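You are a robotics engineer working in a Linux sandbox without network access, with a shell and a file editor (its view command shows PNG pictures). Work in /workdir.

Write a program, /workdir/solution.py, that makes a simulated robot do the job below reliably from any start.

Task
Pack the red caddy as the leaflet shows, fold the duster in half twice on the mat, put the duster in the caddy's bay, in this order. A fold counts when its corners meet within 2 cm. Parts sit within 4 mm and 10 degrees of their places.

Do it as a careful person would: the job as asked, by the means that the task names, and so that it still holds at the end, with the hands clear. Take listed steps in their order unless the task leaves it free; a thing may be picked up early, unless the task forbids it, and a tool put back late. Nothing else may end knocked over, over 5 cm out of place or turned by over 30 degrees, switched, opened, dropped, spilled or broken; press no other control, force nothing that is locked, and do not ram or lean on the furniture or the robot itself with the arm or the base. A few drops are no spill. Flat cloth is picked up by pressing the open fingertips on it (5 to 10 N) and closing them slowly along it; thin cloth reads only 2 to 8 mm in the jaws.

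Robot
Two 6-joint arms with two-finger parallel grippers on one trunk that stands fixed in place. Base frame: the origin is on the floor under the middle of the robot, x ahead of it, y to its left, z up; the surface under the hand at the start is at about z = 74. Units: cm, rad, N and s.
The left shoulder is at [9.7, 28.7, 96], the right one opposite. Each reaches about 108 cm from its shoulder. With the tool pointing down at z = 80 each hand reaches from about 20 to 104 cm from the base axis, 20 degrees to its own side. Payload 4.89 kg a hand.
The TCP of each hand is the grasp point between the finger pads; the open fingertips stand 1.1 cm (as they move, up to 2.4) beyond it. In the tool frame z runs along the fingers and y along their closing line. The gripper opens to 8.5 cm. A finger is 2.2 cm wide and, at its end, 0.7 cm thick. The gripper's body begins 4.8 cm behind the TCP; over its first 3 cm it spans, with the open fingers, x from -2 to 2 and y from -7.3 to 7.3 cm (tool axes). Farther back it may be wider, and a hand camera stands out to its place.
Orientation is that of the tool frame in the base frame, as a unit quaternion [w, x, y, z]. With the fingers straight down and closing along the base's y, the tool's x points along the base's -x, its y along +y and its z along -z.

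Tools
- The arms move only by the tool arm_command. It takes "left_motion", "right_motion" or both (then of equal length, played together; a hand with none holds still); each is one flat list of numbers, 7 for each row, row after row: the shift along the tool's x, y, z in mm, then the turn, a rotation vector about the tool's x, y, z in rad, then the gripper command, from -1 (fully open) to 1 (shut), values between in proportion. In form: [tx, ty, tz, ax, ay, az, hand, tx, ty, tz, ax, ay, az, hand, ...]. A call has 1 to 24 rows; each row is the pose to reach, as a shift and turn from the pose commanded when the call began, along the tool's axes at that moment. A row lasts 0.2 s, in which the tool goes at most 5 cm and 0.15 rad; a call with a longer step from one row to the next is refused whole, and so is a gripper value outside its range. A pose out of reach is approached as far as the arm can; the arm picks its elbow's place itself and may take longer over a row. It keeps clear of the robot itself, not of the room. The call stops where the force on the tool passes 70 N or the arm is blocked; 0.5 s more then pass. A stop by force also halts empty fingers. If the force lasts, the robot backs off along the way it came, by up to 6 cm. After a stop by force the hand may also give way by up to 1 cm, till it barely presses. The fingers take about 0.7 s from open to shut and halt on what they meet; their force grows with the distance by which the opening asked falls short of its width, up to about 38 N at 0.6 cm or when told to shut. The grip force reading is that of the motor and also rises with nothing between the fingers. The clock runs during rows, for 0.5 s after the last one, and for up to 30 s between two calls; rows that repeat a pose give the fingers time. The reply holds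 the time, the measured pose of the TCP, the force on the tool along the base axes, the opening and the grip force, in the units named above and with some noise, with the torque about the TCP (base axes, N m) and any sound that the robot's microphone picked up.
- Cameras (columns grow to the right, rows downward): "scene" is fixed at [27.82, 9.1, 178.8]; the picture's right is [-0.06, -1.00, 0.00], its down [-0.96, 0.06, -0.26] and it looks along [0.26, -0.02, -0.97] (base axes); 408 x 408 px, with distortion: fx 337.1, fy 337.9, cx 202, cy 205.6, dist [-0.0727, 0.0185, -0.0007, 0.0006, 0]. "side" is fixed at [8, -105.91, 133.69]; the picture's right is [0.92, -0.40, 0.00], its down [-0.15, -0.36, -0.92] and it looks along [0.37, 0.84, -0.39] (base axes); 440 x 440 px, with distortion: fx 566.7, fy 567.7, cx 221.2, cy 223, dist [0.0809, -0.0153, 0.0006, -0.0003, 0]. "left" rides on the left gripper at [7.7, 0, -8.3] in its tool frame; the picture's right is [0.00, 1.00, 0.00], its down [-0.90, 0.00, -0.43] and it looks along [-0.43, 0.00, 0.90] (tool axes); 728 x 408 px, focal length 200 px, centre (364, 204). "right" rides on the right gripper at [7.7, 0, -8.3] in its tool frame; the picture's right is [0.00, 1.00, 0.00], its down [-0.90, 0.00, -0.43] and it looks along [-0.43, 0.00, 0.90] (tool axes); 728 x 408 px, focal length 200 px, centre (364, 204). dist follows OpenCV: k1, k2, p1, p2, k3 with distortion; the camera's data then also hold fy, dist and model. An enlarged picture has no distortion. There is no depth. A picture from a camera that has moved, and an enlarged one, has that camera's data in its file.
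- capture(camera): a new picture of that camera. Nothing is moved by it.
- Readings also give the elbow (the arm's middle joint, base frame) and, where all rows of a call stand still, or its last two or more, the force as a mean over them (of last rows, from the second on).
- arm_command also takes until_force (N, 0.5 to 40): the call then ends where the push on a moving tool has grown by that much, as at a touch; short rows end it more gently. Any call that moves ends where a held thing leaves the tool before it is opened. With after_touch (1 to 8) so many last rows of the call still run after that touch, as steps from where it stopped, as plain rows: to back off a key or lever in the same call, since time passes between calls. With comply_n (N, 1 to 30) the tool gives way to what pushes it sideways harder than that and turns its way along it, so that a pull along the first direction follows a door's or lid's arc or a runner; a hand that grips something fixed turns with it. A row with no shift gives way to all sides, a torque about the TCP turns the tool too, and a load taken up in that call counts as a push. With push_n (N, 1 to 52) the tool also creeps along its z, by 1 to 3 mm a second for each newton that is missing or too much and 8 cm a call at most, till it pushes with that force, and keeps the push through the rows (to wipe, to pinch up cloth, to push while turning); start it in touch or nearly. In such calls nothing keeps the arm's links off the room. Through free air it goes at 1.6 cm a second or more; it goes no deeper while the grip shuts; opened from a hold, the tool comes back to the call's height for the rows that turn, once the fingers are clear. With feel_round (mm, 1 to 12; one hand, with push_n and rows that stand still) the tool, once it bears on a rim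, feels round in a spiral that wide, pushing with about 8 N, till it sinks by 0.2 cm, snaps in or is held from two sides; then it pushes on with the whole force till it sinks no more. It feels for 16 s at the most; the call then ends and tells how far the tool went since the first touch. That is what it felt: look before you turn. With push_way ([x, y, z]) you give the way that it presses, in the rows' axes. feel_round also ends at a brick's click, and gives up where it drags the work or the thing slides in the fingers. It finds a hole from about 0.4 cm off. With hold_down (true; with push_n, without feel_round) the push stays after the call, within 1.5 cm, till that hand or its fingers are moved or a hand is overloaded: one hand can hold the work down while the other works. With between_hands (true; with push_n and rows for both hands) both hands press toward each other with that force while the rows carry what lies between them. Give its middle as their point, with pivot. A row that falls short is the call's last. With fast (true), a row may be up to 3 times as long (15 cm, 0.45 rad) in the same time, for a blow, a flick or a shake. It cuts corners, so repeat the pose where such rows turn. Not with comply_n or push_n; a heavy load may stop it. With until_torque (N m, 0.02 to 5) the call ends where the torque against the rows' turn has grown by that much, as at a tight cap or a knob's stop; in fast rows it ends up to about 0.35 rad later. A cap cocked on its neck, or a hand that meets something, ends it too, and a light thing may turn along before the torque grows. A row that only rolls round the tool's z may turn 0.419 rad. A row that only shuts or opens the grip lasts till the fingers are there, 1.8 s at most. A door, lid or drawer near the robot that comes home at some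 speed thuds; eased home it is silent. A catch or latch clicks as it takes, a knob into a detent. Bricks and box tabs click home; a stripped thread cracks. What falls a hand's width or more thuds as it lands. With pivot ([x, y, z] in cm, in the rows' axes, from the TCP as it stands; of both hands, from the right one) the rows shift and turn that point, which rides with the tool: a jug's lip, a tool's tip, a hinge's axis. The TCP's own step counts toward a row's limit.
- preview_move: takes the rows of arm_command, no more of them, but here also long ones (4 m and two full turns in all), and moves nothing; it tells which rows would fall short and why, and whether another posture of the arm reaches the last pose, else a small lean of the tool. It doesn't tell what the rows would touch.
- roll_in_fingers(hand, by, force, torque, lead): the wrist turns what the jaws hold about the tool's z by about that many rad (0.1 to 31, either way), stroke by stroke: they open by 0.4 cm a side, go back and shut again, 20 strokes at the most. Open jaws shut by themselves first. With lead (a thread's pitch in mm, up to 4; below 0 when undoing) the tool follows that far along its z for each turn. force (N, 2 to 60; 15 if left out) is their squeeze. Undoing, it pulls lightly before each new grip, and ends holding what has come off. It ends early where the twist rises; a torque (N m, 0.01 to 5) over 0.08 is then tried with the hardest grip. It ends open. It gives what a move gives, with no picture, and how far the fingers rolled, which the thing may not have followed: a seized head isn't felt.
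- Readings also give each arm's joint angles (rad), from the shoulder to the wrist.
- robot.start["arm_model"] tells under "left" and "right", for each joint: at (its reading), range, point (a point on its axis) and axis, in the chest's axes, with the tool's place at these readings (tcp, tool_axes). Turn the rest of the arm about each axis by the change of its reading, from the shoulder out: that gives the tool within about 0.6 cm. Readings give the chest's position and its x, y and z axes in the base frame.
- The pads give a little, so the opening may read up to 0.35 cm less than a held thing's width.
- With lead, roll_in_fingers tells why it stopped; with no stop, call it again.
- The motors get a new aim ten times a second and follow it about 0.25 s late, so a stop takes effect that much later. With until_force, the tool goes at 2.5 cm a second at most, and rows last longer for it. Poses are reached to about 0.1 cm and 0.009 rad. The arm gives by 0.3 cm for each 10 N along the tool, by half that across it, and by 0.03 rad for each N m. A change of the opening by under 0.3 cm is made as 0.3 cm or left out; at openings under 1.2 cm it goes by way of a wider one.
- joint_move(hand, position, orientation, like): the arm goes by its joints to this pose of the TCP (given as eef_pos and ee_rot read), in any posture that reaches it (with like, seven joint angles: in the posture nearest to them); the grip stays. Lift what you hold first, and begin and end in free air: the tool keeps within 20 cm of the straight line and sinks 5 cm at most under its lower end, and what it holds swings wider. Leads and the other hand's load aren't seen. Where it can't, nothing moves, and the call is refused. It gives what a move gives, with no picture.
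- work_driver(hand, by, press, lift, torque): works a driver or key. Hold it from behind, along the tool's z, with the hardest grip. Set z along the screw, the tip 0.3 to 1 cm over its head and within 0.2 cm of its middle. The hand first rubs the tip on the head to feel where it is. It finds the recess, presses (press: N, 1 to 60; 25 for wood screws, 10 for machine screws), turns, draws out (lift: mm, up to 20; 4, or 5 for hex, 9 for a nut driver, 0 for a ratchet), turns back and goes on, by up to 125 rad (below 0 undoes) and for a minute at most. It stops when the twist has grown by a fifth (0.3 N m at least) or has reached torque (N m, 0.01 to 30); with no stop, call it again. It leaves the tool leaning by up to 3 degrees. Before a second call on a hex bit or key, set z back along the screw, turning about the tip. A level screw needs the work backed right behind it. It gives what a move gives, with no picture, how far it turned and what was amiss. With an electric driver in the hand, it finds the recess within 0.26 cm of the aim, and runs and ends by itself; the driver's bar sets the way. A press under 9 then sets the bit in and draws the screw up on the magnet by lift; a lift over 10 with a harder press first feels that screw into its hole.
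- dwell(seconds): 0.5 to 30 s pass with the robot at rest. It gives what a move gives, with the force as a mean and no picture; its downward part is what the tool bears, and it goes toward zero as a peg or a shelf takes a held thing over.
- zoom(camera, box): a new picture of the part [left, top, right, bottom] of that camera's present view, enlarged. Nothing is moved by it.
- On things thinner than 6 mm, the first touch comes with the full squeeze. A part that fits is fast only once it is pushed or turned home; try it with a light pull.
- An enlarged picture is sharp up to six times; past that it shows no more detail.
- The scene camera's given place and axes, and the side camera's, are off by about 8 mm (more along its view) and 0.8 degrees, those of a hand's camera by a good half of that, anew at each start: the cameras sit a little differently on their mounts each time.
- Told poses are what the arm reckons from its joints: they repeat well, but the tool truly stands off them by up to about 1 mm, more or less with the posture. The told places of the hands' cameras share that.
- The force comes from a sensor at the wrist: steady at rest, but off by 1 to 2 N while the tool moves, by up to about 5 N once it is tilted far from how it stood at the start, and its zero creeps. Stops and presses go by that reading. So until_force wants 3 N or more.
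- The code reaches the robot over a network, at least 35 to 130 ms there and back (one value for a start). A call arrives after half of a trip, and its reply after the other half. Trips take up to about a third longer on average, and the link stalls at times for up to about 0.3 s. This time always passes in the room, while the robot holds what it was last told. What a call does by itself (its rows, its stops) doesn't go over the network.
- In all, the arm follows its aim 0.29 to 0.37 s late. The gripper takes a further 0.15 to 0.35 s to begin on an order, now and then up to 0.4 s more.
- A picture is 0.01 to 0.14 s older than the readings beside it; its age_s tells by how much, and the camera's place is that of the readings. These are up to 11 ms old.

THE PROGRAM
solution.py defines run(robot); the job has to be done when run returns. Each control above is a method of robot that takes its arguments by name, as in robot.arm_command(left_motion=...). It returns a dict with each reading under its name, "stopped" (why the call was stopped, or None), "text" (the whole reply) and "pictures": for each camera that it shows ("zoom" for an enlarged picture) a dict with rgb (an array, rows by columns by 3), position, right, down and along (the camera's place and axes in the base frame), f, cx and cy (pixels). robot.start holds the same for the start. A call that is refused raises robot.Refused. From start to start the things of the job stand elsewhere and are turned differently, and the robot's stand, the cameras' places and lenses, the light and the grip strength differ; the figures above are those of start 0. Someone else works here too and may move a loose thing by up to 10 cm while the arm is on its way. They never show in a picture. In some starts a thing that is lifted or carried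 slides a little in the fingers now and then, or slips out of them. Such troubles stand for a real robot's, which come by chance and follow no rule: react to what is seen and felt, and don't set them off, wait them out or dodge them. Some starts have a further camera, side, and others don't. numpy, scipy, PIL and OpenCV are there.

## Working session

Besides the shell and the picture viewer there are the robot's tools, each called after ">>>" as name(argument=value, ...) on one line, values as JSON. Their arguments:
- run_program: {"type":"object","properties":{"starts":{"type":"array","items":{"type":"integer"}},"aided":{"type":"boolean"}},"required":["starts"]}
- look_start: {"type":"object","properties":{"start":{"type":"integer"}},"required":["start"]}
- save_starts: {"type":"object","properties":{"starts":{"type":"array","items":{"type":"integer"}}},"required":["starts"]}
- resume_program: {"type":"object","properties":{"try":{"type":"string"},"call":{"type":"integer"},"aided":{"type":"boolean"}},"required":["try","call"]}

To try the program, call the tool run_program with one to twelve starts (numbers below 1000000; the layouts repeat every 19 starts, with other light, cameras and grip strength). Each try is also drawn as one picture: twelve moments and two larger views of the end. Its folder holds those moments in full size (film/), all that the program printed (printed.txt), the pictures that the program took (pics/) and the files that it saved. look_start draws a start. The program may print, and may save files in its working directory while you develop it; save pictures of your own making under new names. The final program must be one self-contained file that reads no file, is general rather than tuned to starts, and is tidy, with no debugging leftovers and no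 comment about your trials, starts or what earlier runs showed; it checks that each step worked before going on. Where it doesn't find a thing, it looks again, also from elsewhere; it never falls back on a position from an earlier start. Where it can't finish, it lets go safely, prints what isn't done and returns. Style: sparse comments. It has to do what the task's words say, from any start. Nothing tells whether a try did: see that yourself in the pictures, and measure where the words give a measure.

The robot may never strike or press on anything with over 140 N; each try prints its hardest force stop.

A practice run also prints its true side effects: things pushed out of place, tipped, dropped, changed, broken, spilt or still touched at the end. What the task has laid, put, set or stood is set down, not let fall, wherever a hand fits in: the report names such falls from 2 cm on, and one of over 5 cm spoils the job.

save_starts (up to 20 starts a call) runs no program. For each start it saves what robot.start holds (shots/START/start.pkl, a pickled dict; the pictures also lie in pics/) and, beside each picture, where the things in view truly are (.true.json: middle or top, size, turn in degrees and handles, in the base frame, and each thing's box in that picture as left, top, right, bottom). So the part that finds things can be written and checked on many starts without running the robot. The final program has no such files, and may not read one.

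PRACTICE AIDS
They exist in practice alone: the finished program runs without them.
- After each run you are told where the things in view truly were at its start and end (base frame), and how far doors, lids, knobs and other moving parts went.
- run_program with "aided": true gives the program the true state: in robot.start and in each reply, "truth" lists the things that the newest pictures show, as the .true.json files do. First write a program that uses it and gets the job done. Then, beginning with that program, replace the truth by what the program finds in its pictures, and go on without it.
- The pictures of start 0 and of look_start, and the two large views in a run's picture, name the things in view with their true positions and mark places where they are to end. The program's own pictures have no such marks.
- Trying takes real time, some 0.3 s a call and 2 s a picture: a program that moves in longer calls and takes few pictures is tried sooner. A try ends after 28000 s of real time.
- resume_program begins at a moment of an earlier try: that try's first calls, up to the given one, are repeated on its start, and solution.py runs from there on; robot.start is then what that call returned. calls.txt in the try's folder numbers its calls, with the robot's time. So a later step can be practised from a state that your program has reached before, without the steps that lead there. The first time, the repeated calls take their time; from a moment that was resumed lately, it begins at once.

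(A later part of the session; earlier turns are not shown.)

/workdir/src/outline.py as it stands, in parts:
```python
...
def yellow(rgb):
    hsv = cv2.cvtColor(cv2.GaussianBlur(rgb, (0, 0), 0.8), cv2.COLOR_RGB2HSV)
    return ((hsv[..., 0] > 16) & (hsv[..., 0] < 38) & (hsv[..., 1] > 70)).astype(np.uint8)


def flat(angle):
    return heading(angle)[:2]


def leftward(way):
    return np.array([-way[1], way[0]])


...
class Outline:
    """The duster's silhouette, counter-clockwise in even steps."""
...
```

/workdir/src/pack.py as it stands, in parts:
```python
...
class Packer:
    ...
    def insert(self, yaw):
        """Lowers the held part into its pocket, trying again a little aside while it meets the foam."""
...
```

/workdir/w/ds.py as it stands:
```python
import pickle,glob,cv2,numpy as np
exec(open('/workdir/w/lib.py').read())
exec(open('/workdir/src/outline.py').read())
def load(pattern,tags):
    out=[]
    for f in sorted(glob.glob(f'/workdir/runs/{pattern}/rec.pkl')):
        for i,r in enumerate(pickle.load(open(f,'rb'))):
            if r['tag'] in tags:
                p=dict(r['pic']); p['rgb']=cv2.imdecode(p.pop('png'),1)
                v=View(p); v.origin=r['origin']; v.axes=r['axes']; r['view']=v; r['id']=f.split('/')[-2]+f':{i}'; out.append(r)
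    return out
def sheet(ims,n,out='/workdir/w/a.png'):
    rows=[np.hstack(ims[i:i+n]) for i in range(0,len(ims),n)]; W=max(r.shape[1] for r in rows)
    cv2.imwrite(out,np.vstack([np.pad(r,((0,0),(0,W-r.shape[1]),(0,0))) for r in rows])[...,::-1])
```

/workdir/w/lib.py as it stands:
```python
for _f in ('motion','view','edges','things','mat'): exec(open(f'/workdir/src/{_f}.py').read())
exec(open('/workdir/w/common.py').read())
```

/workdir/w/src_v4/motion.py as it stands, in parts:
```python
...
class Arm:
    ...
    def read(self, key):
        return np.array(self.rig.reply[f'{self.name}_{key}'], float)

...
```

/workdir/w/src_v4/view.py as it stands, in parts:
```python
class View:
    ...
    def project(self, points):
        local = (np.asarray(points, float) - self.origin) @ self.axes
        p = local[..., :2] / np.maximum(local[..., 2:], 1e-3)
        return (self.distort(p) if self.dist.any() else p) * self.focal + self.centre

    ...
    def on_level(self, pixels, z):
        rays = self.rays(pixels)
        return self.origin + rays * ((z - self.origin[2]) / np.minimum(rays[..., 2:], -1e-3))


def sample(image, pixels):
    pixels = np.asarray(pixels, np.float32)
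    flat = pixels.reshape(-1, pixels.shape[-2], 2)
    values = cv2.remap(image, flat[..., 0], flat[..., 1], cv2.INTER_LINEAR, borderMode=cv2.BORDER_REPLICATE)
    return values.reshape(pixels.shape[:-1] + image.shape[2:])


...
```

```bash
cd /workdir; cat src/outline.py src/job.py src/dbg.py
```

```text
DUSTER_SIDE, CLOTH_LEVEL = 27.8, TABLE + MAT_TOP


def yellow(rgb):
    hsv = cv2.cvtColor(cv2.GaussianBlur(rgb, (0, 0), 0.8), cv2.COLOR_RGB2HSV)
    return ((hsv[..., 0] > 16) & (hsv[..., 0] < 38) & (hsv[..., 1] > 70)).astype(np.uint8)


def flat(angle):
    return heading(angle)[:2]


def leftward(way):
    return np.array([-way[1], way[0]])


class Spot:
    """A point on the duster's edge, with the bearing from it into the cloth."""

    def __init__(self, point, inward):
        self.point, self.inward = np.array(point, float), float(inward)

    def pinches(self, ways):
        """Middle, bearing of the closing line and opening for each way to pinch here."""
        return [(self.point + inset * flat(self.inward), self.inward + angle, width) for angle, width, inset in ways]


class Outline:
    """The duster's silhouette, counter-clockwise in even steps."""
    STEP = 0.25

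    def __init__(self, points, view=None):
        self.view = view
        area = cv2.contourArea(points.astype(np.float32), oriented=True)
        points = gaussian_filter1d(points if area > 0 else points[::-1], 1.0, axis=0, mode='wrap')
        closed = np.vstack([points, points[:1]])
        run = np.r_[0, np.linalg.norm(np.diff(closed, axis=0), axis=1).cumsum()]
        steps = np.arange(0, run[-1], self.STEP)
        self.points = np.stack([np.interp(steps, run, closed[:, i]) for i in (0, 1)], 1)
        moments = cv2.moments(self.points.astype(np.float32))
        self.area, self.centre = abs(area), np.array([moments['m10'], moments['m01']]) / moments['m00']

    def point(self, k, onward=0.0):
        return self.points[(k + np.round(np.divide(onward, self.STEP)).astype(int)) % len(self.points)]

    def nearest(self, point):
        return int(np.linalg.norm(self.points - point, axis=1).argmin())

    def corner(self, k, span=4.0):
        """Inner angle and inward bisector at point k."""
        ahead, behind = self.point(k, span) - self.point(k, 0.5), self.point(k, -span) - self.point(k, -0.5)
        first = np.arctan2(ahead[..., 1], ahead[..., 0])
        angle = (np.arctan2(behind[..., 1], behind[..., 0]) - first) % (2 * np.pi)
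        return angle, first + angle / 2

    def spot(self, k, span=3.0):
        return Spot(self.point(k), self.corner(k, span)[1])

    def hem_spot(self, k, way, onward):
        """The spot so far along the outline from point k."""
        along = way * (self.point(k, way * (onward + 2.5)) - self.point(k, way * (onward - 0.8)))
        return Spot(self.point(k, way * onward), bearing(leftward(along)))

    def way_round(self, start, end):
        return 1 if (end - start) % len(self.points) < len(self.points) / 2 else -1

    def tips(self, bluntest=2.6):
        index = np.arange(len(self.points))
        bulge = np.linalg.norm(self.points - (self.point(index, 2.0) + self.point(index, -2.0)) / 2, axis=1)
        bulge[self.corner(index, 2.0)[0] > np.pi] = 0
        peaks = index[(bulge == maximum_filter1d(bulge, 21, mode='wrap')) & (bulge > 0)]
        return [k for k in peaks if self.corner(k)[0] < bluntest]

    def straight(self, k, way, tolerance=0.8):
        """How far the outline runs straight on from point k."""
        for length in np.arange(3, 45, 0.5):
            run = self.point(k, way * np.arange(1, length, 0.5)) - self.point(k, way * 1.0)
            if np.abs(run @ leftward(unit(run[-1]))).max() > tolerance:
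                break
        return length - 1

    def ends(self):
        """The two points that lie farthest apart."""
        first = self.nearest(self.points[np.linalg.norm(self.points - self.centre, axis=1).argmax()])
        second = int(np.linalg.norm(self.points - self.points[first], axis=1).argmax())
        return int(np.linalg.norm(self.points - self.points[second], axis=1).argmax()), second

    def apex(self):
        """The point farthest from the line between the ends."""
        first, second = (self.point(k) for k in self.ends())
        return int(np.abs((self.points - first) @ leftward(unit(second - first))).argmax())

    def quadrangle(self, yaw):
        """Corners of the quadrangle that fits the straight parts, seen along yaw: far left, near left, near right, far right."""
        centre, _, angle = cv2.minAreaRect(self.points.astype(np.float32))
        pose = np.array([*centre, yaw + wrap(np.radians(angle) - yaw, np.pi / 2)])
        points = local(pose, self.points)
        half, lines = np.abs(points).max(0), []
        for axis, sign in ((0, 1), (1, 1), (0, -1), (1, -1)):
            on = points[(sign * points[:, axis] > 0.3 * half[axis]) & (np.abs(points[:, 1 - axis]) < 0.7 * half[1 - axis])]
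            slope, offset = theilslopes(on[:, axis], on[:, 1 - axis], method='joint')[:2] if len(on) > 4 else (0, sign * half[axis])
            lines.append([*np.roll([1, -slope], axis), offset])
        pairs = np.stack([lines, np.roll(lines, -1, 0)], 1)
        return place(pose, np.linalg.solve(pairs[..., :2], pairs[..., 2:])[..., 0])

    def frame(self, yaw):
        """Middle of that quadrangle and its directions ahead and to the left."""
        q = self.quadrangle(yaw)
        return q.mean(0), unit(q[0] + q[3] - q[1] - q[2]), unit(q[0] + q[1] - q[2] - q[3])

    def leaves(self, origin, way):
        """Where a ray from inside leaves the silhouette."""
        offset = self.points - origin
        return self.points[(np.abs(offset @ leftward(way)) + 100 * (offset @ way < 0)).argmin()]


def top_layer_inset(view, start, end, level):
    """Along the side from start to end (cloth on its left): how far the top layer's edge lies inside the silhouette, near start, midway and near end."""
    along, pitch = unit(end - start), 0.06
    share, depth = np.linspace(0.08, 0.92, int(norm(end - start) / 0.15)), np.arange(-3, 8, pitch)
    points = start + share[:, None, None] * (end - start) + depth[:, None] * leftward(along)
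    pixels = view.project(np.insert(points, 2, level, axis=-1))
    cloth = sample(yellow(view.rgb), pixels) > 0
    light = gaussian_filter1d(sample(view.rgb[..., :2].astype(np.float32).mean(2), pixels), 2.0, axis=0)
    rise = gaussian_filter1d(light, 1.5, axis=1, order=1) - gaussian_filter1d(light, 6.0, axis=1, order=1)
    rim = depth[cloth.argmax(1)]
    inside = cloth & (depth > rim[:, None] + 0.3)
    strength = np.clip(rise / (1.5 * np.median(np.abs(rise[cloth & (depth > rim[:, None] + 1.5)]))), -3, 3) * inside
    lines = np.array(list(product(np.arange(-1, 6, 0.08), np.arange(-4, 4.1, 0.2), (0, 0.2, 0.4, 0.6))))
    shape = np.stack([np.ones_like(share), share - 0.5, (2 * share - 1) ** 2])
    columns = np.clip(np.round((lines @ shape - depth[0]) / pitch).astype(int), 0, len(depth) - 1)
    scores = strength[np.arange(len(share)), columns].mean(1)
    clear = scores > max(1.35, 0.7 * scores.max())
    if not clear.any():
        return np.zeros(3)
    innermost = clear & (lines[:, 0] > lines[clear, 0].max() - 0.3)
    inset = lines[np.where(innermost, scores, 0).argmax()] @ shape - rim
    return np.array([np.median(part) for part in np.array_split(inset, 5)[::2]])


class Job:
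    def __init__(self, robot):
        self.rig = Rig(robot)
        self.scene, self.hand_camera = Camera(self.rig, 'scene'), Camera(self.rig, 'right', self.rig.right)
        self.caddy = self.mat = None
        self.packer = Packer(self)

    def stand_aside(self, arm):
        high = arm.within_reach(at(arm.pos, max(arm.pos[2], 104)), arm.rot)
        arm.follow(dict(pos=at(arm.pos + 0.3 * (high - arm.pos), max(arm.pos[2], 92))), dict(pos=high),
                   dict(pos=[36, arm.side * 60, 106], rot=tool_down(0)))

    def sightings(self):
        """Pictures of the table, the cheapest first."""
        if self.caddy is not None:
            self.packer.look_from_above(self.caddy, 28)
        yield self.hand_camera.whole()
        yield self.scene.whole()
        self.stand_aside(self.rig.right)
        yield self.scene.whole()
        for spot in ((55, -30), (75, -30), (60, 0)):
            self.rig.right.move([*spot, 108], tool_down(0), hold=1)
            yield self.hand_camera.whole()

    def find_caddy(self):
        for view in self.sightings():
            caddy = spot_caddy(view)
            if caddy is None:
                continue
            self.packer.look_from_above(caddy, 28, caddy[2])
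            caddy = spot_caddy(self.hand_camera.whole())
            if caddy is not None:
                return self.packer.caddy_is_at(caddy)
        raise Failed('the caddy was not found')

    def follow_caddy(self):
        if not self.packer.track_caddy(self.scene.close_up(self.packer.foam(3))):
            self.find_caddy()
            self.stand_aside(self.rig.right)

    def find_mat(self):
        for aside in (28, 0, -28):
            self.packer.look_from_above(place(self.caddy, (0, aside)), 32, width=0.0)
            self.mat = spot_mat(self.hand_camera.whole(), self.caddy)
            if self.mat is not None:
                return
        raise Failed('the mat was not found')

    def pack_caddy(self):
        self.find_caddy()
        home = self.caddy
        self.packer.slide_caddy(self.packer.nearest_workplace())
        self.packer.calibrate()
        self.find_mat()
        log('mat', self.mat, 'home', home)  #DBG
        self.packer.pack_all()
        self.packer.slide_caddy(home)

    def true_scene_camera(self):
        """Makes the scene camera agree with the hand's camera on where the mat lies."""
        for _ in range(3):
            self.stand_aside(self.rig.right)
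            fix = calibrate_on_mat(self.scene.close_up(place(self.mat, block((0, 0), (22, 24), TABLE, TABLE + 2))).picture, self.mat)
            log('PACKED', self.rig.reply['clock'], 'FIX', self.hand_camera.fix.round(3).tolist(), fix)  #DBG
            if fix is not None and norm(fix / FIX_SPREAD) < 7:
                self.scene.fix = fix
                return
            self.find_mat()
        raise Failed('the scene camera does not show the mat')

    def stow_duster(self):
        self.true_scene_camera()
        Duster(self).fold_and_stow()

    def withdraw(self):
        """Sets down whatever a hand still holds and takes both hands away."""
        if self.packer.grip:
            self.packer.set_down()
        for arm in (self.rig.left, self.rig.right):
            if arm.width == 0 and arm.opening > EMPTY:
                arm.move(at(arm.pos, TABLE + 6), step=1, until_force=4)
                arm.move(width=3.0)
            self.stand_aside(arm)

    def truth(self):  #DBG
        return {t['name']: t for t in self.rig.reply.get('truth', [])}  #DBG

    def note(self, tag, part):  #DBG
        t = self.truth().get(part.name)  #DBG
        log(part.name[:8], tag, 't', self.rig.reply['clock'], 'w', self.rig.right.opening, f'lean {tilt(self.rig.right.rot):.2f}', part.pos.round(2), *([(t['centre'] - part.pos).round(2), t['yaw'], t['tilt']] if t else []))  #DBG


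def run(robot):
    job = Job(robot)
    steps = [('packing the caddy', job.pack_caddy), ('folding the duster and putting it in the bay', job.stow_duster)]
    try:
        job.stand_aside(job.rig.left)
        while steps:
            steps[0][1]()
            del steps[0]
    except (Failed, robot.Refused) as trouble:
        print(f'Not done: {"; ".join(name for name, _ in steps)} ({trouble}).')
    job.withdraw()


import pickle
def _truth(s): return {t['name']: t for t in s.rig.reply.get('truth', [])}
def _corners(s):
    d=_truth(s).get('duster'); return np.array(d['own_corners'],float) if d else None
def _spread(s):
    c=_corners(s)
    if c is None: return None
    return np.sort(np.linalg.norm(c[:,None]-c,axis=2)[np.triu_indices(4,1)]).round(1).tolist()
def _show(s,tag):
    d=_truth(s).get('duster') or {}
    c=_corners(s); f=getattr(s,'frame',None)
    if c is None or f is None: return log(tag,'t',s.rig.reply['clock'],d.get('own_corners'),d.get('lies_open'),_spread(s))
    o,a,b,names=f
    log(tag,f"t{s.rig.reply['clock']:.0f}",' '.join(f"{names[i]}({(c[i,:2]-o)@a:.1f},{(c[i,:2]-o)@b:.1f},{c[i,2]-74.5:.1f})" for i in sorted(range(4),key=lambda i:names[i])),_spread(s)[-1] if _spread(s)[-1]<12 else _spread(s)[:2])
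def _rel(s,a):
    c=_corners(s)
    if c is None: return ''
    d=c-(a.read('eef_pos')+a.rot[:,2]*2.4)
    return [(i,(a.rot.T@d[i]).round(1).tolist()) for i in range(4) if norm(d[i])<5]
REC=[]
def _keep(s,tag,view,**more):
    pic={k:v for k,v in view.picture.items() if k!='rgb'}
    pic['png']=cv2.imencode('.png',view.rgb)[1]
    REC.append(dict(tag=tag,pic=pic,origin=view.origin,axes=view.axes,c=_corners(s),t=s.rig.reply['clock'],mat=s.mat,caddy=s.caddy,**more))
    pickle.dump(REC,open('rec.pkl','wb'))
Job.corners,Job.spread,Job.show,Job.rel,Job.keep=_corners,_spread,_show,_rel,_keep
def from_truth(robot):
    job=Job(robot); job.scene.whole(); T=_truth(job)
    job.mat=np.r_[T['mat']['top'][:2],np.radians(T['mat']['yaw']+90)]
    c=T['breakdown caddy']; job.caddy=np.r_[c['centre'][:2],np.radians(c['yaw']+90)]
    for a in (job.rig.left,job.rig.right): a.width=a.opening
    return job

def name_corners(job,way):
    """T/B by height within each pair; a = leading end in fold 2."""
    c=job.corners(); on=np.array([-way[1],way[0]]); order=np.argsort(c[:,:2]@on); names={}
    for end,pair in (('b',order[:2]),('a',order[2:])):
        lo,hi=sorted(pair,key=lambda i:c[i,2]); names[lo]='B'+end; names[hi]='T'+end
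    return names
def strip_setup(robot,flipb=False):
    job=from_truth(robot); d=Duster(job); job.side=Camera(job.rig,'side'); job.lcam=Camera(job.rig,'left',job.rig.left)
    d.park()
    v=job.scene.close_up(place(job.mat,block((0,0),(22,22),74,76))); job.scene.fix=calibrate_on_mat([v.picture],job.mat)
    way=heading(job.mat[2]+0.75*np.pi)[:2]; on=np.array([-way[1],way[0]])
    names=name_corners(job,way)
    if flipb: names={i:{'Tb':'Bb','Bb':'Tb'}.get(n,n) for i,n in names.items()}
    job.ix={n:i for i,n in names.items()}
    job.frame=(job.mat[:2],-on,-way,names); job.show('start')
    return job,d,d.outline(View(v.picture,job.scene.fix)),way,on
def stack_setup(robot,names={0:'Bb',1:'Tb',2:'Ta',3:'Ba'}):
    job=from_truth(robot); d=Duster(job); job.side=Camera(job.rig,'side')
    v=job.scene.close_up(place(job.mat,block((0,0),(22,22),74,76))); job.scene.fix=calibrate_on_mat([v.picture],job.mat)
    way=heading(job.mat[2]+0.75*np.pi)[:2]; on=np.array([-way[1],way[0]])
    job.ix={n:i for i,n in names.items()}
    job.frame=(job.mat[:2],-on,-way,names); job.show('start')
    return job,d,d.outline(View(v.picture,job.scene.fix)),way,on
def _name_corners(job,d,o):
    c=job.corners(); job.names=job.frame=None
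    if c is None: return log('FLAT')
    l=local(np.r_[o.centre,d.site[2]],c); s=[norm(c[i,:2]-c[(i+1)%4,:2]) for i in range(4)]
    names={i:('T' if l[i,0]>0 else 'B')+('b' if l[i,1]>0 else 'a') for i in range(4)}
    if len(set(names.values()))<4: names=dict(enumerate(('Ta','Tb','Ba','Bb')))
    log('FLAT',list(names.values()),np.round(s,1),'diag %.1f %.1f'%(norm(c[0,:2]-c[2,:2]),norm(c[1,:2]-c[3,:2])),'z',(c[:,2]-74.6).round(1),'t',job.rig.reply['clock'])
    job.names=names; job.frame=(d.site[:2],-d.second_way,-d.first_way,names)
Job.name_corners=_name_corners; Job.names=None
Job.frame=None; Job.until=1e9
```

```bash
cd /workdir; ls runs | tail -40 | tr '\n' ' '; for d in runs/117_*; do echo "== $d"; grep -E "^FLAT|STRIP|gathered|hang|laid|PACKET|insets|in bay" $d/log.txt | cut -c1-170; done
```

```text
110_start44 110_start46 110_start47 110_start48 110_start51 110_start52 111_start48 112_start48 113_start57 113_start59 113_start61 113_start63 113_start64 113_start66 113_start68 113_start69 113_start70 113_start72 113_start73 113_start75 114_start0 115_start1 116_start0 116_start1 116_start2 116_start3 116_start5 116_start6 117_start76 117_start77 117_start78 117_start79 117_start80 117_start81 117_start82 117_start84 117_start86 117_start87 117_start89 117_start93 == runs/117_start76
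FLAT ['Ba', 'Bb', 'Tb', 'Ta'] [27.8 27.  26.4 27.5] diag 38.8 38.0 z [0.  0.  0.8 0. ] t 462.2
   hang t488 Ba(-13.9,14.9,5.1) Bb(12.8,12.4,6.2) Ta(-13.4,15.0,5.6) Tb(13.4,17.7,5.7) [0.7, 5.4]
   laid [0.31, 0.35] t495 Ba(-13.8,4.4,0.1) Bb(13.8,3.7,0.6) Ta(-13.5,4.1,0.3) Tb(13.7,4.1,1.1) [0.5, 0.7]
  STRIP 351 bare [0. 0. 0.] t502 Ba(-13.8,4.4,0.1) Bb(13.9,3.8,0.6) Ta(-13.5,4.1,0.3) Tb(13.6,4.1,1.1) [0.5, 0.6]
  STRIP 351 bare [1.3 1.1 0.7] t515 Ba(-13.8,4.2,0.7) Bb(13.8,3.9,0.6) Ta(-13.6,3.2,0.4) Tb(13.5,3.2,1.6) [1.1, 1.2]
  STRIP 353 bare [0.7 1.  0.8] t528 Ba(-13.8,4.4,0.3) Bb(13.9,3.8,0.7) Ta(-13.4,3.7,0.4) Tb(13.7,3.1,1.6) [0.8, 1.2]
  gathered [0.27, 0.2] t550 Ba(-13.6,4.1,0.8) Bb(10.9,2.7,1.5) Ta(-14.0,2.8,0.1) Tb(9.6,2.5,1.2) [1.4, 1.6]
   hang t556 Ba(9.1,0.0,2.3) Bb(12.3,-4.0,0.1) Ta(12.5,2.7,3.8) Tb(14.9,3.8,4.7) 9.4
   laid [0.27, 0.2] t562 Ba(5.9,-0.4,0.1) Bb(7.8,-4.5,0.1) Ta(2.8,2.9,1.0) Tb(2.0,3.9,1.5) 10.4
   insets [0. 0. 0.] [0. 0. 0.] size 17.8 20.2
  PACKET 213 gap 0.0 excess 2.89 t569 Ba(5.9,-0.4,0.1) Bb(7.8,-4.5,0.1) Ta(2.9,3.0,0.8) Tb(2.1,3.9,1.4) 10.3
   insets [0. 0. 0.] [0. 0. 0.] size 17.8 20.2
  PACKET 213 gap 0.0 excess 2.89 t569 Ba(5.9,-0.4,0.1) Bb(7.8,-4.5,0.1) Ta(2.9,3.0,0.8) Tb(2.1,3.9,1.4) 10.3
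FLAT ['Tb', 'Bb', 'Ba', 'Ta'] [26.7 26.2 26.8 27. ] diag 38.6 36.8 z [0. 1. 0. 0.] t 845.5
   hang t867 Ba(-14.0,14.5,5.1) Bb(11.7,13.3,6.0) Ta(-13.6,15.4,6.1) Tb(13.5,15.3,5.3) [1.4, 2.8]
   laid [0.27, 0.27] t874 Ba(-14.0,4.0,0.1) Bb(12.3,3.7,0.1) Ta(-13.9,3.6,0.3) Tb(13.4,4.3,1.5) [0.5, 1.9]
  STRIP 341 bare [0. 0. 0.] t881 Ba(-14.0,4.0,0.2) Bb(12.3,3.7,0.1) Ta(-13.8,3.5,0.3) Tb(13.4,4.3,1.5) [0.5, 1.9]
  STRIP 349 bare [0.9 0.9 0.9] t895 Ba(-14.0,4.0,0.3) Bb(12.3,3.7,0.1) Ta(-13.8,2.7,0.3) Tb(13.5,3.4,1.4) [1.4, 1.7]
  gathered [0.74, 0.47] t914 Ba(-12.6,5.1,0.3) Bb(8.3,4.7,0.1) Ta(-13.3,2.7,0.1) Tb(8.3,3.7,1.1) [1.4, 2.5]
   hang t920 Ba(10.6,5.5,2.6) Bb(12.4,5.8,6.0) Ta(11.3,2.7,3.9) Tb(14.4,5.0,5.4) 4.7
   laid [0.27, 0.39] t927 Ba(3.8,5.6,0.1) Bb(0.7,5.9,0.1) Ta(2.5,3.7,0.2) Tb(1.0,4.9,1.4) 3.1
   insets [0.8 1.  0.7] [0. 0. 0.] size 15.2 15.2
  PACKET 198 gap 0.7 excess 1.30 t934 Ba(3.8,5.6,0.1) Bb(0.7,5.9,0.1) Ta(2.5,3.7,0.2) Tb(1.1,5.0,1.4) 3.1
   insets [0.8 1.  0.7] [0. 0. 0.] size 15.2 15.2
   insets [0.8 1.  0.7] [0. 0. 0.] size 15.2 15.2
  PACKET 198 gap 0.7 excess 1.30 t934 Ba(3.8,5.6,0.1) Bb(0.7,5.9,0.1) Ta(2.5,3.7,0.2) Tb(1.1,5.0,1.4) 3.1
== runs/117_start77
FLAT ['Ba', 'Bb', 'Tb', 'Ta'] [26.4 26.  27.2 27.2] diag 38.2 37.3 z [0.  1.2 0.8 0. ] t 853.0
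   hang t881 Ba(-13.7,15.3,4.0) Bb(12.2,12.4,5.5) Ta(-12.7,15.1,4.5) Tb(14.3,14.8,5.3) [1.1, 3.2]
   laid [0.24, 0.24] t888 Ba(-13.5,5.7,0.4) Bb(13.9,5.3,0.1) Ta(-13.0,5.9,0.4) Tb(14.3,3.9,1.6) [0.6, 2.1]
  STRIP 395 bare [-0.5 -0.1 -0.4] t895 Ba(-13.5,5.7,0.4) Bb(13.9,5.3,0.1) Ta(-13.0,5.9,0.5) Tb(14.3,3.9,1.5) [0.6, 2.0]
  STRIP 391 bare [0.8 1.6 1.9] t910 Ba(-13.4,4.2,1.5) Bb(13.8,5.2,0.1) Ta(-12.9,4.5,1.6) Tb(14.2,3.0,1.4) [0.6, 2.6]
  STRIP 392 bare [1.3 1.  0.7] t924 Ba(-13.5,5.4,0.9) Bb(13.8,5.2,0.1) Ta(-13.7,4.4,0.2) Tb(13.5,4.3,1.4) [1.3, 1.6]
  STRIP 390 bare [0.9 0.9 0.8] t938 Ba(-13.5,5.6,0.7) Bb(13.9,5.3,0.1) Ta(-13.4,4.5,0.3) Tb(13.6,4.2,1.4) [1.2, 1.7]
  gathered [0.32, 0.38] t959 Ba(-12.7,6.1,0.7) Bb(9.3,5.4,0.1) Ta(-13.1,4.9,0.2) Tb(8.8,4.9,1.2) [1.3, 1.3]
   hang t965 Ba(11.3,4.9,4.4) Bb(11.9,5.4,5.4) Ta(11.8,2.8,5.0) Tb(14.4,5.7,5.5) 3.9
   laid [0.28, 0.35] t972 Ba(1.7,4.5,0.4) Bb(1.5,5.5,0.1) Ta(-0.7,4.1,0.9) Tb(1.3,5.7,2.5) 3.0
   insets [0. 0. 0.] [0. 0. 0.] size 16.0 14.5
  PACKET 193 gap 0.0 excess 0.85 t980 Ba(1.9,4.6,0.6) Bb(1.5,5.3,0.1) Ta(-0.6,3.9,0.8) Tb(1.3,5.4,2.4) 3.0
   insets [0. 0. 0.] [0. 0. 0.] size 16.0 14.5
   insets [0. 0. 0.] [0. 0. 0.] size 16.0 14.5
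  PACKET 193 gap 0.0 excess 0.85 t980 Ba(1.9,4.6,0.6) Bb(1.5,5.3,0.1) Ta(-0.6,3.9,0.8) Tb(1.3,5.4,2.4) 3.0
== runs/117_start78
== runs/117_start79
FLAT ['Ba', 'Ta', 'Tb', 'Bb'] [27.3 26.2 27.7 26.8] diag 39.1 37.2 z [ 1.   0.3  0.  -0.4] t 818.1
   hang t851 Ba(-15.0,15.2,4.8) Bb(12.2,15.4,2.2) Ta(-12.5,17.7,5.4) Tb(14.0,16.8,5.1) [3.6, 3.7]
   laid [0.2, 0.28] t858 Ba(-15.2,4.5,0.9) Bb(12.2,7.6,0.2) Ta(-13.1,4.2,1.1) Tb(13.8,4.7,0.2) [2.1, 3.4]
  STRIP 401 bare [2.5 2.9 2.8] t864 Ba(-15.2,4.5,0.8) Bb(12.2,7.6,0.3) Ta(-13.1,4.2,1.0) Tb(13.7,4.7,0.1) [2.1, 3.3]
  STRIP 381 bare [0. 0. 0.] t879 Ba(-15.2,4.8,0.5) Bb(12.3,7.7,0.1) Ta(-13.5,5.9,0.6) Tb(13.4,6.9,0.4) [1.3, 2.0]
  STRIP 385 bare [1.7 1.6 1.6] t893 Ba(-15.2,4.8,0.5) Bb(12.3,7.7,0.2) Ta(-13.5,5.0,0.9) Tb(13.4,6.1,0.2) [1.7, 1.9]
  STRIP 382 bare [0. 0. 0.] t907 Ba(-15.2,4.8,0.5) Bb(12.2,7.8,0.1) Ta(-13.4,5.7,0.6) Tb(13.4,6.6,0.2) [1.7, 2.0]
  STRIP 387 bare [2.1 2.1 1.8] t920 Ba(-15.2,4.8,0.5) Bb(12.3,7.7,0.2) Ta(-13.4,4.7,0.8) Tb(13.4,5.7,0.1) [1.8, 2.3]
  STRIP 383 bare [0. 0. 0.] t935 Ba(-15.2,4.8,0.5) Bb(12.3,7.9,0.1) Ta(-13.1,6.2,0.6) Tb(13.6,6.7,0.2) [1.7, 2.5]
== runs/117_start80
FLAT ['Bb', 'Ba', 'Ta', 'Tb'] [26.3 27.  27.6 26.5] diag 37.7 38.2 z [-0.4 -0.2  0.   0. ] t 554.0
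   hang t581 Ba(-12.9,15.4,4.0) Bb(13.9,16.2,4.4) Ta(-13.9,15.3,5.4) Tb(13.4,17.4,4.2) [1.3, 1.7]
   laid [0.25, 0.28] t588 Ba(-13.0,4.9,1.0) Bb(13.9,5.2,0.9) Ta(-14.7,3.4,0.1) Tb(12.8,5.5,1.2) [1.2, 2.5]
  STRIP 393 bare [1.8 1.1 0.2] t594 Ba(-13.0,4.9,1.0) Bb(13.8,5.3,0.9) Ta(-14.7,3.4,0.1) Tb(12.7,5.6,1.2) [1.2, 2.5]
  STRIP 383 bare [1.  1.1 1. ] t608 Ba(-13.0,4.9,1.0) Bb(13.9,5.2,1.0) Ta(-13.8,4.5,0.5) Tb(13.7,4.8,0.9) [0.4, 1.1]
  gathered [0.39, 1.01] t627 Ba(-12.4,5.3,1.0) Bb(9.1,5.7,0.5) Ta(-13.8,4.6,0.1) Tb(8.7,5.4,0.6) [0.5, 1.8]
   hang t632 Ba(11.5,5.2,4.0) Bb(13.9,4.8,3.9) Ta(10.2,4.2,4.1) Tb(14.7,5.5,5.4) 4.9
   laid [0.31, 1.01] t639 Ba(2.4,5.2,0.6) Bb(2.8,5.0,1.9) Ta(1.2,5.1,1.3) Tb(1.4,5.8,2.1) 1.9
   insets [0. 0. 0.] [0. 0. 0.] size 14.2 15.1
  PACKET 201 gap 0.0 excess 0.65 t646 Ba(2.6,5.1,0.7) Bb(2.9,5.0,2.2) Ta(1.4,5.1,1.2) Tb(1.4,5.8,2.2) 2.1
   insets [0. 0. 0.] [0. 0. 0.] size 14.2 15.1
   insets [0. 0. 0.] [0. 0. 0.] size 14.2 15.1
  PACKET 201 gap 0.0 excess 0.65 t646 Ba(2.6,5.1,0.7) Bb(2.9,5.0,2.2) Ta(1.4,5.1,1.2) Tb(1.4,5.8,2.2) 2.1
  in bay -1.017466020277256
   insets [0.3 0.4 0.3] [1.3 1.  0.6] size 14.0 14.4
  PACKET 183 gap 1.5 excess 0.28 t672 Ba(6.0,6.2,0.0) Bb(6.5,5.8,0.9) Ta(5.5,6.1,0.2) Tb(5.1,6.1,1.2) 1.5
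== runs/117_start81
== runs/117_start82
== runs/117_start84
FLAT ['Ta', 'Tb', 'Bb', 'Ba'] [27.8 27.3 27.  26.9] diag 38.6 38.4 z [ 0.   0.3 -0.5  1.6] t 466.6
   hang t497 Ba(-12.5,13.5,3.1) Bb(14.1,15.1,4.1) Ta(-14.8,15.4,5.4) Tb(12.7,15.3,3.8) [1.4, 3.7]
   laid [0.27, 0.27] t504 Ba(-13.3,7.2,0.1) Bb(14.2,5.5,0.4) Ta(-14.8,4.1,0.3) Tb(12.8,5.7,0.7) [1.5, 3.5]
  STRIP 407 bare [2.8 1.6 0.4] t511 Ba(-13.3,7.2,0.1) Bb(14.2,5.5,0.4) Ta(-14.8,4.2,0.4) Tb(12.8,5.7,0.7) [1.5, 3.4]
  STRIP 390 bare [0.8 0.9 1.1] t526 Ba(-13.3,7.2,0.1) Bb(14.2,5.5,0.4) Ta(-13.1,6.9,0.5) Tb(13.7,5.0,1.0) [0.6, 0.9]
  gathered [0.44, 0.44] t546 Ba(-12.6,7.2,0.1) Bb(9.4,6.9,0.4) Ta(-12.4,6.7,0.6) Tb(8.4,5.0,0.6) [0.8, 2.1]
   hang t552 Ba(12.2,5.0,4.7) Bb(15.0,4.7,4.3) Ta(9.9,4.1,4.7) Tb(14.4,2.8,6.1) 5.1
   laid [0.36, 0.41] t558 Ba(1.8,6.4,1.8) Bb(2.4,6.2,2.3) Ta(2.1,5.6,0.7) Tb(0.6,4.7,1.9) 2.3
   insets [1.8 2.  2. ] [2.  2.1 2.8] size 14.4 14.8
  PACKET 192 gap 2.8 excess 0.53 t565 Ba(2.1,6.4,1.6) Bb(2.6,6.2,2.0) Ta(2.1,5.7,0.6) Tb(0.6,4.7,2.0) 2.4
   insets [1.8 2.  2. ] [2.  2.1 2.8] size 14.4 14.8
   insets [1.6 1.7 1.6] [0. 0. 0.] size 14.3 15.1
  PACKET 189 gap 1.7 excess 0.68 t577 Ba(2.8,6.9,0.5) Bb(3.5,6.9,0.8) Ta(2.2,5.5,0.1) Tb(1.1,5.5,1.0) 2.9
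   insets [1.6 1.7 1.6] [0. 0. 0.] size 14.3 15.1
   insets [1.7 1.6 1.6] [0. 0. 0.] size 15.0 14.9
  PACKET 192 gap 1.6 excess 0.83 t590 Ba(2.8,6.9,0.5) Bb(3.4,7.6,0.7) Ta(2.2,5.5,0.1) Tb(1.1,5.9,1.0) 2.8
FLAT ['Ta', 'Tb', 'Bb', 'Ba'] [27.3 27.5 27.2 26.3] diag 38.8 37.8 z [0.  0.7 0.  1.4] t 752.5
   hang t784 Ba(-12.9,13.4,4.1) Bb(13.8,14.4,3.7) Ta(-14.8,15.2,5.1) Tb(12.6,16.7,4.0) [2.6, 2.8]
   laid [0.27, 0.95] t791 Ba(-13.8,6.0,0.1) Bb(13.9,5.7,0.5) Ta(-14.8,4.5,0.4) Tb(12.7,5.6,1.2) [1.4, 1.9]
  STRIP 395 bare [1.6 1.  0.3] t798 Ba(-13.8,6.0,0.1) Bb(13.8,5.7,0.5) Ta(-14.8,4.5,0.4) Tb(12.7,5.6,1.2) [1.3, 1.9]
  STRIP 393 bare [1.  1.1 0.9] t811 Ba(-13.7,6.1,0.1) Bb(13.9,5.7,0.5) Ta(-13.9,5.5,0.4) Tb(13.3,4.8,1.2) [0.7, 1.2]
  gathered [0.65, 1.12] t832 Ba(-13.3,6.1,0.1) Bb(8.9,6.1,0.5) Ta(-13.8,5.5,0.4) Tb(8.7,4.9,1.1) [0.9, 1.4]
   hang t837 Ba(13.9,5.5,4.1) Bb(13.5,6.7,4.8) Ta(11.3,5.0,3.8) Tb(15.0,5.1,5.6) 4.1
   laid [0.32, 0.92] t844 Ba(2.7,5.5,1.2) Bb(1.4,6.9,0.7) Ta(2.4,5.1,0.1) Tb(1.1,5.6,1.4) 2.2
   insets [0.7 0.9 1.4] [1.4 0.9 1.3] size 14.8 15.4
  PACKET 194 gap 2.2 excess 0.73 t851 Ba(2.7,5.5,1.2) Bb(1.4,6.9,0.7) Ta(2.5,5.0,0.1) Tb(1.1,5.7,1.5) 2.3
   insets [0.7 0.9 1.4] [1.4 0.9 1.3] size 14.8 15.4
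   insets [0.7 0.9 1.3] [1.4 1.  1.3] size 14.8 15.4
  PACKET 194 gap 2.2 excess 0.73 t864 Ba(2.7,5.5,1.2) Bb(1.4,6.9,0.7) Ta(2.5,5.0,0.1) Tb(1.1,5.7,1.5) 2.3
   insets [0.7 0.9 1.3] [1.4 1.  1.3] size 14.8 15.4
   insets [0.7 0.9 1.3] [1.4 1.  1.3] size 14.8 15.4
  PACKET 194 gap 2.2 excess 0.73 t877 Ba(2.7,5.5,1.2) Bb(1.4,6.9,0.7) Ta(2.5,5.0,0.1) Tb(1.1,5.7,1.5) 2.3
== runs/117_start86
FLAT ['Ba', 'Bb', 'Tb', 'Ta'] [26.5 27.5 27.6 27.8] diag 39.0 38.4 z [-0.3 -0.5  0.6  0.2] t 562.0
   hang t589 Ba(-13.3,15.5,3.7) Bb(13.5,13.4,4.2) Ta(-13.7,16.3,6.5) Tb(14.0,14.8,6.6) [2.8, 2.9]
   laid [0.24, 0.31] t596 Ba(-13.2,5.4,1.1) Bb(14.0,4.9,0.6) Ta(-13.7,3.0,0.5) Tb(14.1,2.7,1.1) [2.2, 2.6]
  STRIP 386 bare [2.4 2.5 2.3] t603 Ba(-13.2,5.5,1.1) Bb(14.0,4.9,0.6) Ta(-13.6,2.9,0.6) Tb(14.0,2.8,1.0) [2.2, 2.7]
  STRIP 387 bare [1.1 1.2 0.9] t617 Ba(-13.2,5.7,0.9) Bb(14.0,4.9,0.8) Ta(-13.5,4.5,0.5) Tb(14.0,4.2,1.0) [0.7, 1.2]
  gathered [0.79, 0.79] t637 Ba(-12.8,5.9,0.5) Bb(9.5,4.2,0.8) Ta(-13.7,3.9,0.5) Tb(9.3,3.7,1.1) [0.6, 2.2]
   hang t642 Ba(12.4,7.3,4.5) Bb(14.2,4.5,4.4) Ta(11.4,5.2,4.7) Tb(14.6,5.3,5.6) 3.3
   laid [0.29, 0.79] t649 Ba(2.0,7.2,0.3) Bb(2.6,4.5,1.3) Ta(1.5,5.6,0.1) Tb(1.5,5.2,1.8) 2.9
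   insets [0.8 1.3 1.5] [0. 0. 0.] size 15.1 15.0
  PACKET 201 gap 1.7 excess 1.12 t656 Ba(2.0,7.2,0.3) Bb(2.6,4.7,1.2) Ta(1.5,5.6,0.1) Tb(1.4,5.3,1.9) 2.8
   insets [0.8 1.3 1.5] [0. 0. 0.] size 15.1 15.0
   insets [0.9 1.1 1.2] [1.4 0.9 0.4] size 14.8 15.1
  PACKET 202 gap 2.1 excess 1.03 t669 Ba(2.0,7.6,0.2) Bb(2.5,5.4,1.3) Ta(1.5,5.6,0.1) Tb(1.3,6.1,1.6) 2.5
   insets [0.9 1.1 1.2] [1.4 0.9 0.4] size 14.8 15.1
   insets [0.8 1.  1. ] [1.3 0.8 0.3] size 14.6 15.1
  PACKET 200 gap 1.9 excess 0.95 t683 Ba(2.0,7.6,0.3) Bb(2.8,5.7,1.3) Ta(1.5,5.6,0.1) Tb(1.8,6.4,1.4) 2.3
== runs/117_start87
== runs/117_start89
FLAT ['Bb', 'Ba', 'Ta', 'Tb'] [27.6 26.7 26.9 27.6] diag 38.8 38.1 z [0.3 0.7 0.  0.5] t 502.7
   hang t530 Ba(-10.2,15.9,6.1) Bb(13.2,15.9,4.8) Ta(-13.6,16.2,5.1) Tb(13.7,16.6,5.4) [1.1, 3.5]
   laid [0.33, 0.3] t538 Ba(-10.3,1.3,1.5) Bb(12.9,5.0,0.1) Ta(-13.3,4.3,0.1) Tb(13.3,4.5,1.0) [1.1, 4.5]
  STRIP 342 bare [0. 0. 0.] t544 Ba(-10.4,1.4,1.4) Bb(12.9,4.8,0.1) Ta(-13.4,4.4,0.1) Tb(13.1,4.6,1.0) [0.9, 4.5]
  STRIP bad 340 t559 Ba(-9.8,1.1,1.3) Bb(12.9,4.8,0.4) Ta(-13.3,3.8,0.1) Tb(13.1,3.8,1.0) [1.2, 4.6]
== runs/117_start93
```

```bash
cd /workdir; cat src/motion.py; cat w/st.py; cat w/dg.py
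```

```text
import re
from functools import cached_property, lru_cache
from itertools import product

import numpy as np
import cv2
from scipy.ndimage import gaussian_filter1d, maximum_filter1d
from scipy.optimize import least_squares
from scipy.spatial.transform import Rotation
from scipy.stats import theilslopes

UP = np.array([0.0, 0.0, 1.0])
FULL_OPEN = 8.5
ARM_LENGTH, WRIST_OFFSET, WRIST_LINK, WRIST_TO_TCP = 81.7, 13.4, 10.0, 24.2


def log(*words):  #DBG
    with open('log.txt', 'a') as file:  #DBG
        print(*words, file=file)  #DBG
  #DBG
  #DBG
class Failed(Exception):
    pass


def unit(v):
    v = np.asarray(v, float)
    return v / max(np.linalg.norm(v), 1e-9)


def norm(v):
    return float(np.linalg.norm(v))


def at(xy, z):
    return np.array([xy[0], xy[1], z], float)


def heading(angle):
    return np.array([np.cos(angle), np.sin(angle), 0.0])


def bearing(v):
    return float(np.arctan2(v[1], v[0]))


def wrap(angle, period=2 * np.pi):
    return (angle + period / 2) % period - period / 2


def turn(rotvec):
    return Rotation.from_rotvec(rotvec).as_matrix()


def rotvec(matrix):
    return Rotation.from_matrix(matrix).as_rotvec()


def tool_down(yaw, lean=0.0):
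    """Tool axes with the fingers down; lean > 0 swings them away from the camera's side."""
    return turn(UP * yaw) @ turn([0, -lean, 0]) @ np.diag([-1.0, 1.0, -1.0])


def tip_length(opening):
    """How far the fingertips stand beyond the TCP."""
    return np.sqrt(5.715 ** 2 - (opening / 2 - 0.5) ** 2) - 3.28


class Arm:
    def __init__(self, rig, name):
        self.rig, self.name = rig, name
        self.width = FULL_OPEN
        self.side = 1 if name == 'left' else -1
        joints = np.array(rig.reply['arm_model'][name]['point'], float)
        self.shoulder = joints[0] + rig.reply['chest position']
        self.sync()

    def read(self, key):
        return np.array(self.rig.reply[f'{self.name}_{key}'], float)

    def measured(self):
        w, x, y, z = self.read('ee_rot')
        return self.read('eef_pos'), Rotation.from_quat([x, y, z, w]).as_matrix()

    def sync(self):
        self.pos, self.rot = self.measured()

    @property
    def opening(self):
        return float(self.read('opening'))

    def radial(self, pos):
        """Bearing of the arm's plane when the wrist is over pos."""
        out = (pos - self.shoulder)[:2]
        return bearing(out) + self.side * np.arcsin(min(1, WRIST_OFFSET / norm(out)))

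    def slack(self, pos, rot):
        """Reach to spare at this tool pose."""
        wrist = pos - WRIST_TO_TCP * rot[:, 2]
        across = heading(self.radial(wrist) + np.pi / 2)
        span = wrist - WRIST_LINK * unit(np.cross(rot[:, 2], across)) - self.shoulder
        return ARM_LENGTH - norm(span - across * (span @ across))

    def within_reach(self, pos, rot, spare=2.0):
        pos = np.array(pos, float)
        for _ in range(80):
            if self.slack(pos, rot) >= spare:
                break
            pos -= at(unit((pos - self.shoulder)[:2]), 0)
        return pos

    def roll(self, pos, rot):
        """Turn of the wrist's last joint from its middle."""
        wrist = pos - WRIST_TO_TCP * rot[:, 2]
        link = unit(np.cross(rot[:, 2], heading(self.radial(wrist) + np.pi / 2)))
        return float(np.arctan2(link @ rot[:, 1], -link @ rot[:, 0]))

    def leaning(self, tip, rot, spare=2.0, most=1.2):
        """The pose that holds the shut fingertips at `tip`, leaned outward as far as the reach asks."""
        axis = heading(self.radial(tip) - np.pi / 2)
        for lean in np.arange(0, most, 0.04):
            leaned = turn(axis * lean) @ rot
            pos = tip - leaned[:, 2] * tip_length(0)
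            if self.slack(pos, leaned) >= spare:
                break
        return dict(pos=pos, rot=leaned)

    def hull(self, pos, rot):
        """Balls (x, y, z, radius) that cover the hand, its camera, the wrist and the forearm."""
        x, y, z = rot.T
        wrist = pos - WRIST_TO_TCP * z
        across = heading(self.radial(wrist) + np.pi / 2)
        knee = wrist - WRIST_LINK * unit(np.cross(z, across))
        cuff = knee + self.side * WRIST_OFFSET * across
        span = cuff - self.shoulder
        rise = np.sqrt(max(41 ** 2 - span @ span / 4, 0))
        elbow = self.shoulder + span * 0.52 + rise * unit(np.cross(span, across))
        rods = [(pos + 1.5 * z, pos - 4 * z, 2.0), (pos - 7 * z - 3.5 * y, pos - 7 * z + 3.5 * y, 2.7),
                (pos - 9 * z, wrist - 2 * z, 4.4), (pos + 7.7 * x - 9.5 * z, pos + 4 * x - 13 * z, 2.7),
                (wrist, knee, 4.5), (knee, cuff, 5.5), (cuff, elbow, 5.5)]
        return np.array([[*(a + (b - a) * t), radius] for a, b, radius in rods
                         for t in np.linspace(0, 1, int(norm(b - a) / radius) + 2)])

    def rows(self, poses):
        out = []
        for pos, rot, width in poses:
            out += [*(10 * self.rot.T @ (pos - self.pos)), *rotvec(self.rot.T @ rot),
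                    np.clip(1 - 2 * width / FULL_OPEN, -1, 1)]
        return [round(float(v), 5) for v in out]

    def line(self, pos=None, rot=None, width=None, step=4.5, count=None, start=None):
        p0, r0, w0 = start or (self.pos, self.rot, self.width)
        p1 = p0 if pos is None else np.asarray(pos, float)
        r1 = r0 if rot is None else rot
        w1 = w0 if width is None else width
        roll = 0.0
        if norm(rotvec(r0.T @ r1)) > 1.5:
            roll = self.roll(p1, r1) - self.roll(p0, r0)
        swing = rotvec(r0.T @ r1 @ turn(-UP * roll))
        count = max(count or 1, int(np.ceil(max(norm(p1 - p0) / step, (norm(swing) + abs(roll)) / 0.145))))
        return [(p0 + (p1 - p0) * t, r0 @ turn(swing * t) @ turn(UP * roll * t), w0 + (w1 - w0) * t)
                for t in np.arange(1, count + 1) / count]

    def play(self, poses, **options):
        return self.rig.play({self: poses}, **options)

    def path(self, *legs):
        poses = []
        for leg in legs:
            poses += self.line(**leg, start=poses[-1] if poses else None)
        return poses

    def follow(self, *legs, **options):
        return self.play(self.path(*legs), **options)

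    def move(self, pos=None, rot=None, width=None, step=4.5, count=None, hold=0, **options):
        poses = self.line(pos, rot, width, step, count)
        return self.play(poses + poses[-1:] * hold, **options)


class Rig:
    def __init__(self, robot):
        self.robot = robot
        self.reply = robot.start
        self.left, self.right = Arm(self, 'left'), Arm(self, 'right')
        self.soft_work = False

    def clearance(self, left, right):
        a, b = self.left.hull(*left[:2]), self.right.hull(*right[:2])
        return float((np.linalg.norm(a[:, None, :3] - b[:, :3], axis=2) - a[:, None, 3] - b[:, 3]).min())

    def in_step(self, legs):
        """Poses for several arms that pass each of their legs at the same time."""
        plans = {arm: [] for arm in legs}
        for stage in zip(*legs.values()):
            starts = [poses[-1] if poses else None for poses in plans.values()]
            count = max(len(arm.line(**leg, start=start)) for arm, leg, start in zip(legs, stage, starts))
            for arm, leg, start in zip(legs, stage, starts):
                plans[arm] += arm.line(**{**leg, 'count': count}, start=start)
        return plans

    def together(self, legs, **options):
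        return self.play(self.in_step(legs), **options)

    def play(self, plans, **options):
        length = max(map(len, plans.values()))
        plans = {arm: poses + poses[-1:] * (length - len(poses)) for arm, poses in plans.items()}
        while any(plans.values()):
            chunk = {arm: poses[:24] for arm, poses in plans.items()}
            motions = {f'{arm.name}_motion': arm.rows(poses) for arm, poses in chunk.items()}
            self.reply = self.robot.arm_command(**motions, **options)
            stopped = self.reply['stopped']
            if stopped and 'until_force' not in options and self.soft_work:  #DBG
                log('   STOP', stopped[:90])  #DBG
            let_go = self.soft_work and re.search(r'row (\d+).*held thing left', stopped or '')
            if let_go:
                rest = {arm: poses[int(let_go[1]) - 1:] for arm, poses in plans.items()}
                for arm in chunk:
                    arm.sync()
                back = self.in_step({arm: [dict(zip(('pos', 'rot', 'width'), poses[0]))] for arm, poses in rest.items()})
                plans = {arm: back[arm] + poses[1:] for arm, poses in rest.items()}
                continue
            plans = {arm: poses[24:] for arm, poses in plans.items()}
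            for arm, poses in chunk.items():
                arm.pos, arm.rot, arm.width = poses[-1]
                if norm(arm.read('eef_pos') - arm.pos) > 0.8 and norm(arm.read('contact_force')) < 10:
                    stopped = stopped or 'short of its aim'
            if stopped or 'push_n' in options:
                for arm in chunk:
                    arm.sync()
            if stopped:
                return stopped
        return None
import sys
exec(open('w/ds.py').read())
def tile(r,W=330,H=200,k=0.1):
    v=r['view']; o=Outline(r['outline']); m=o.centre; f=flat(0.75*np.pi); on=leftward(f)
    X,Y=np.meshgrid((np.arange(W)-W/2)*k,(np.arange(H)-H/2)*k)
    P=m+X[...,None]*on+Y[...,None]*f; im=sample(v.rgb,v.project(np.insert(P,2,74.9,axis=-1)))
    g=im[...,:2].astype(np.float32).mean(2); y=yellow(im)>0; ref=np.median(g[y]); e=np.clip((g/ref-1)*3+1,0.25,1.4)
    im=np.where(y[...,None],np.clip(e[...,None]*[180,180,180],0,255),0).astype(np.uint8).copy()
    if r['c'] is not None:
        for i,c in enumerate(r['c']):
            d=c[:2]-m; cv2.circle(im,(int(d@on/k+W/2),int(d@f/k+H/2)),2,dict(Tb=(255,0,0),Bb=(0,255,255),Ba=(0,0,255),Ta=(255,0,255))[r['names'][i]],-1)
    cv2.putText(im,f"{r['id'][9:]} {o.area:.0f}",(2,H-4),0,0.45,(255,255,0),1); return im
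ims=[]
for d in sorted(glob.glob('runs/'+sys.argv[1])):
    R=load(d[5:],['strip','packet','round'])
    for i,r in enumerate(R):
        last=i+1==len(R) or R[i+1]['tag']!=r['tag']; first=R[i-1]['tag']!=r['tag']
        if (r['tag']=='strip' and (first or last)) or (r['tag']=='packet' and first): ims.append(tile(r))
sheet(ims,6 if len(ims)>25 else 5)
import glob,re,sys
for d in sorted(glob.glob('runs/'+sys.argv[1]+'_*'),key=lambda s:int(s.split('start')[1])):
    out=[]; on=False
    for l in open(d+'/log.txt'):
        if l.startswith('VARIANT'): out.append(l[8:30].strip())
        if l.startswith('PACKED'): on=True; out.append('P'+l.split()[1])
        if not on: continue
        if m:=re.match(r'round \d+ area (\d+)',l): out.append(m[1])
        elif m:=re.match(r'  (fetch|tip|kite|triangle|edge|flank|smooth|unfold)\b',l): out.append(m[1][:4])
        elif m:=re.match(r'  iron (\S+) (\S+)',l): out.append(f'i({m[1]},{m[2]})')
        elif m:=re.match(r'   pinch \w+ (\S+) w (\S+)',l): out.append('x' if float(m[2])<0.125 else '')
        elif 'LOST' in l: out.append('LOST')
        elif l.startswith('FLAT'): out.append('FLAT@'+l.split()[-1])
        elif 'STRIP bad' in l: out.append('Sbad')
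        elif m:=re.match(r'  PACKET (\d+) gap (\S+) excess (\S+)(.*)',l): s=f'[g{m[2]} e{m[3]} T{m[4].split()[-1] if m[4].strip() else ""}]'; out.append(s if out[-1]!=s else '')
        elif 'in bay' in l: out.append('BAY')
    print(d.split('start')[1],' '.join(o for o in out if o))
```

```bash
cd /workdir; cat w/ds.py; cat > w/pk.py <<'E'
import sys
exec(open('w/ds.py').read())
def tile(r,W=400,H=400,k=0.05):
    v=r['view']; o=Outline(r['outline']); m=o.centre; f=r.get('way',flat(0.75*np.pi)); on=leftward(f)
    X,Y=np.meshgrid((np.arange(W)-W/2)*k,(np.arange(H)-H/2)*k)
    P=m+X[...,None]*on+Y[...,None]*f; im=sample(v.rgb,v.project(np.insert(P,2,75.2,axis=-1)))
    g=im[...,:2].astype(np.float32).mean(2); y=yellow(im)>0; ref=np.median(g[y]); e=np.clip((g/ref-1)*3+1,0.25,1.4)
    im=np.where(y[...,None],np.clip(e[...,None]*[180,180,180],0,255),0).astype(np.uint8).copy()
    if r['c'] is not None and r['names']:
        for i,c in enumerate(r['c']):
            d=v.on_level(v.project(c[None]),75.2)[0][:2]-m; cv2.circle(im,(int(d@on/k+W/2),int(d@f/k+H/2)),3,dict(Tb=(255,0,0),Bb=(0,255,255),Ba=(0,0,255),Ta=(255,0,255))[r['names'][i]],-1)
    cv2.putText(im,f"{r['id'][4:]} {o.area:.0f}",(2,H-4),0,0.45,(255,255,0),1); return im
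ims=[]
for pat in sys.argv[1:]:
  for d in sorted(glob.glob('runs/'+pat)):
    R=load(d[5:],['strip','packet','round'])
    for i,r in enumerate(R):
        if r['tag']=='packet' and R[i-1]['tag']!='packet' and 165<Outline(r['outline']).area<212: ims.append(tile(r))
print(len(ims)); sheet(ims[:16],4)
E
python3 w/pk.py '117_*' '113_*' '116_*'
```

```text
import pickle,glob,cv2,numpy as np
exec(open('/workdir/w/lib.py').read())
exec(open('/workdir/src/outline.py').read())
def load(pattern,tags):
    out=[]
    for f in sorted(glob.glob(f'/workdir/runs/{pattern}/rec.pkl')):
        for i,r in enumerate(pickle.load(open(f,'rb'))):
            if r['tag'] in tags:
                p=dict(r['pic']); p['rgb']=cv2.imdecode(p.pop('png'),1)
                v=View(p); v.origin=r['origin']; v.axes=r['axes']; r['view']=v; r['id']=f.split('/')[-2]+f':{i}'; out.append(r)
    return out
def sheet(ims,n,out='/workdir/w/a.png'):
    rows=[np.hstack(ims[i:i+n]) for i in range(0,len(ims),n)]; W=max(r.shape[1] for r in rows)
    cv2.imwrite(out,np.vstack([np.pad(r,((0,0),(0,W-r.shape[1]),(0,0))) for r in rows])[...,::-1])
8
```

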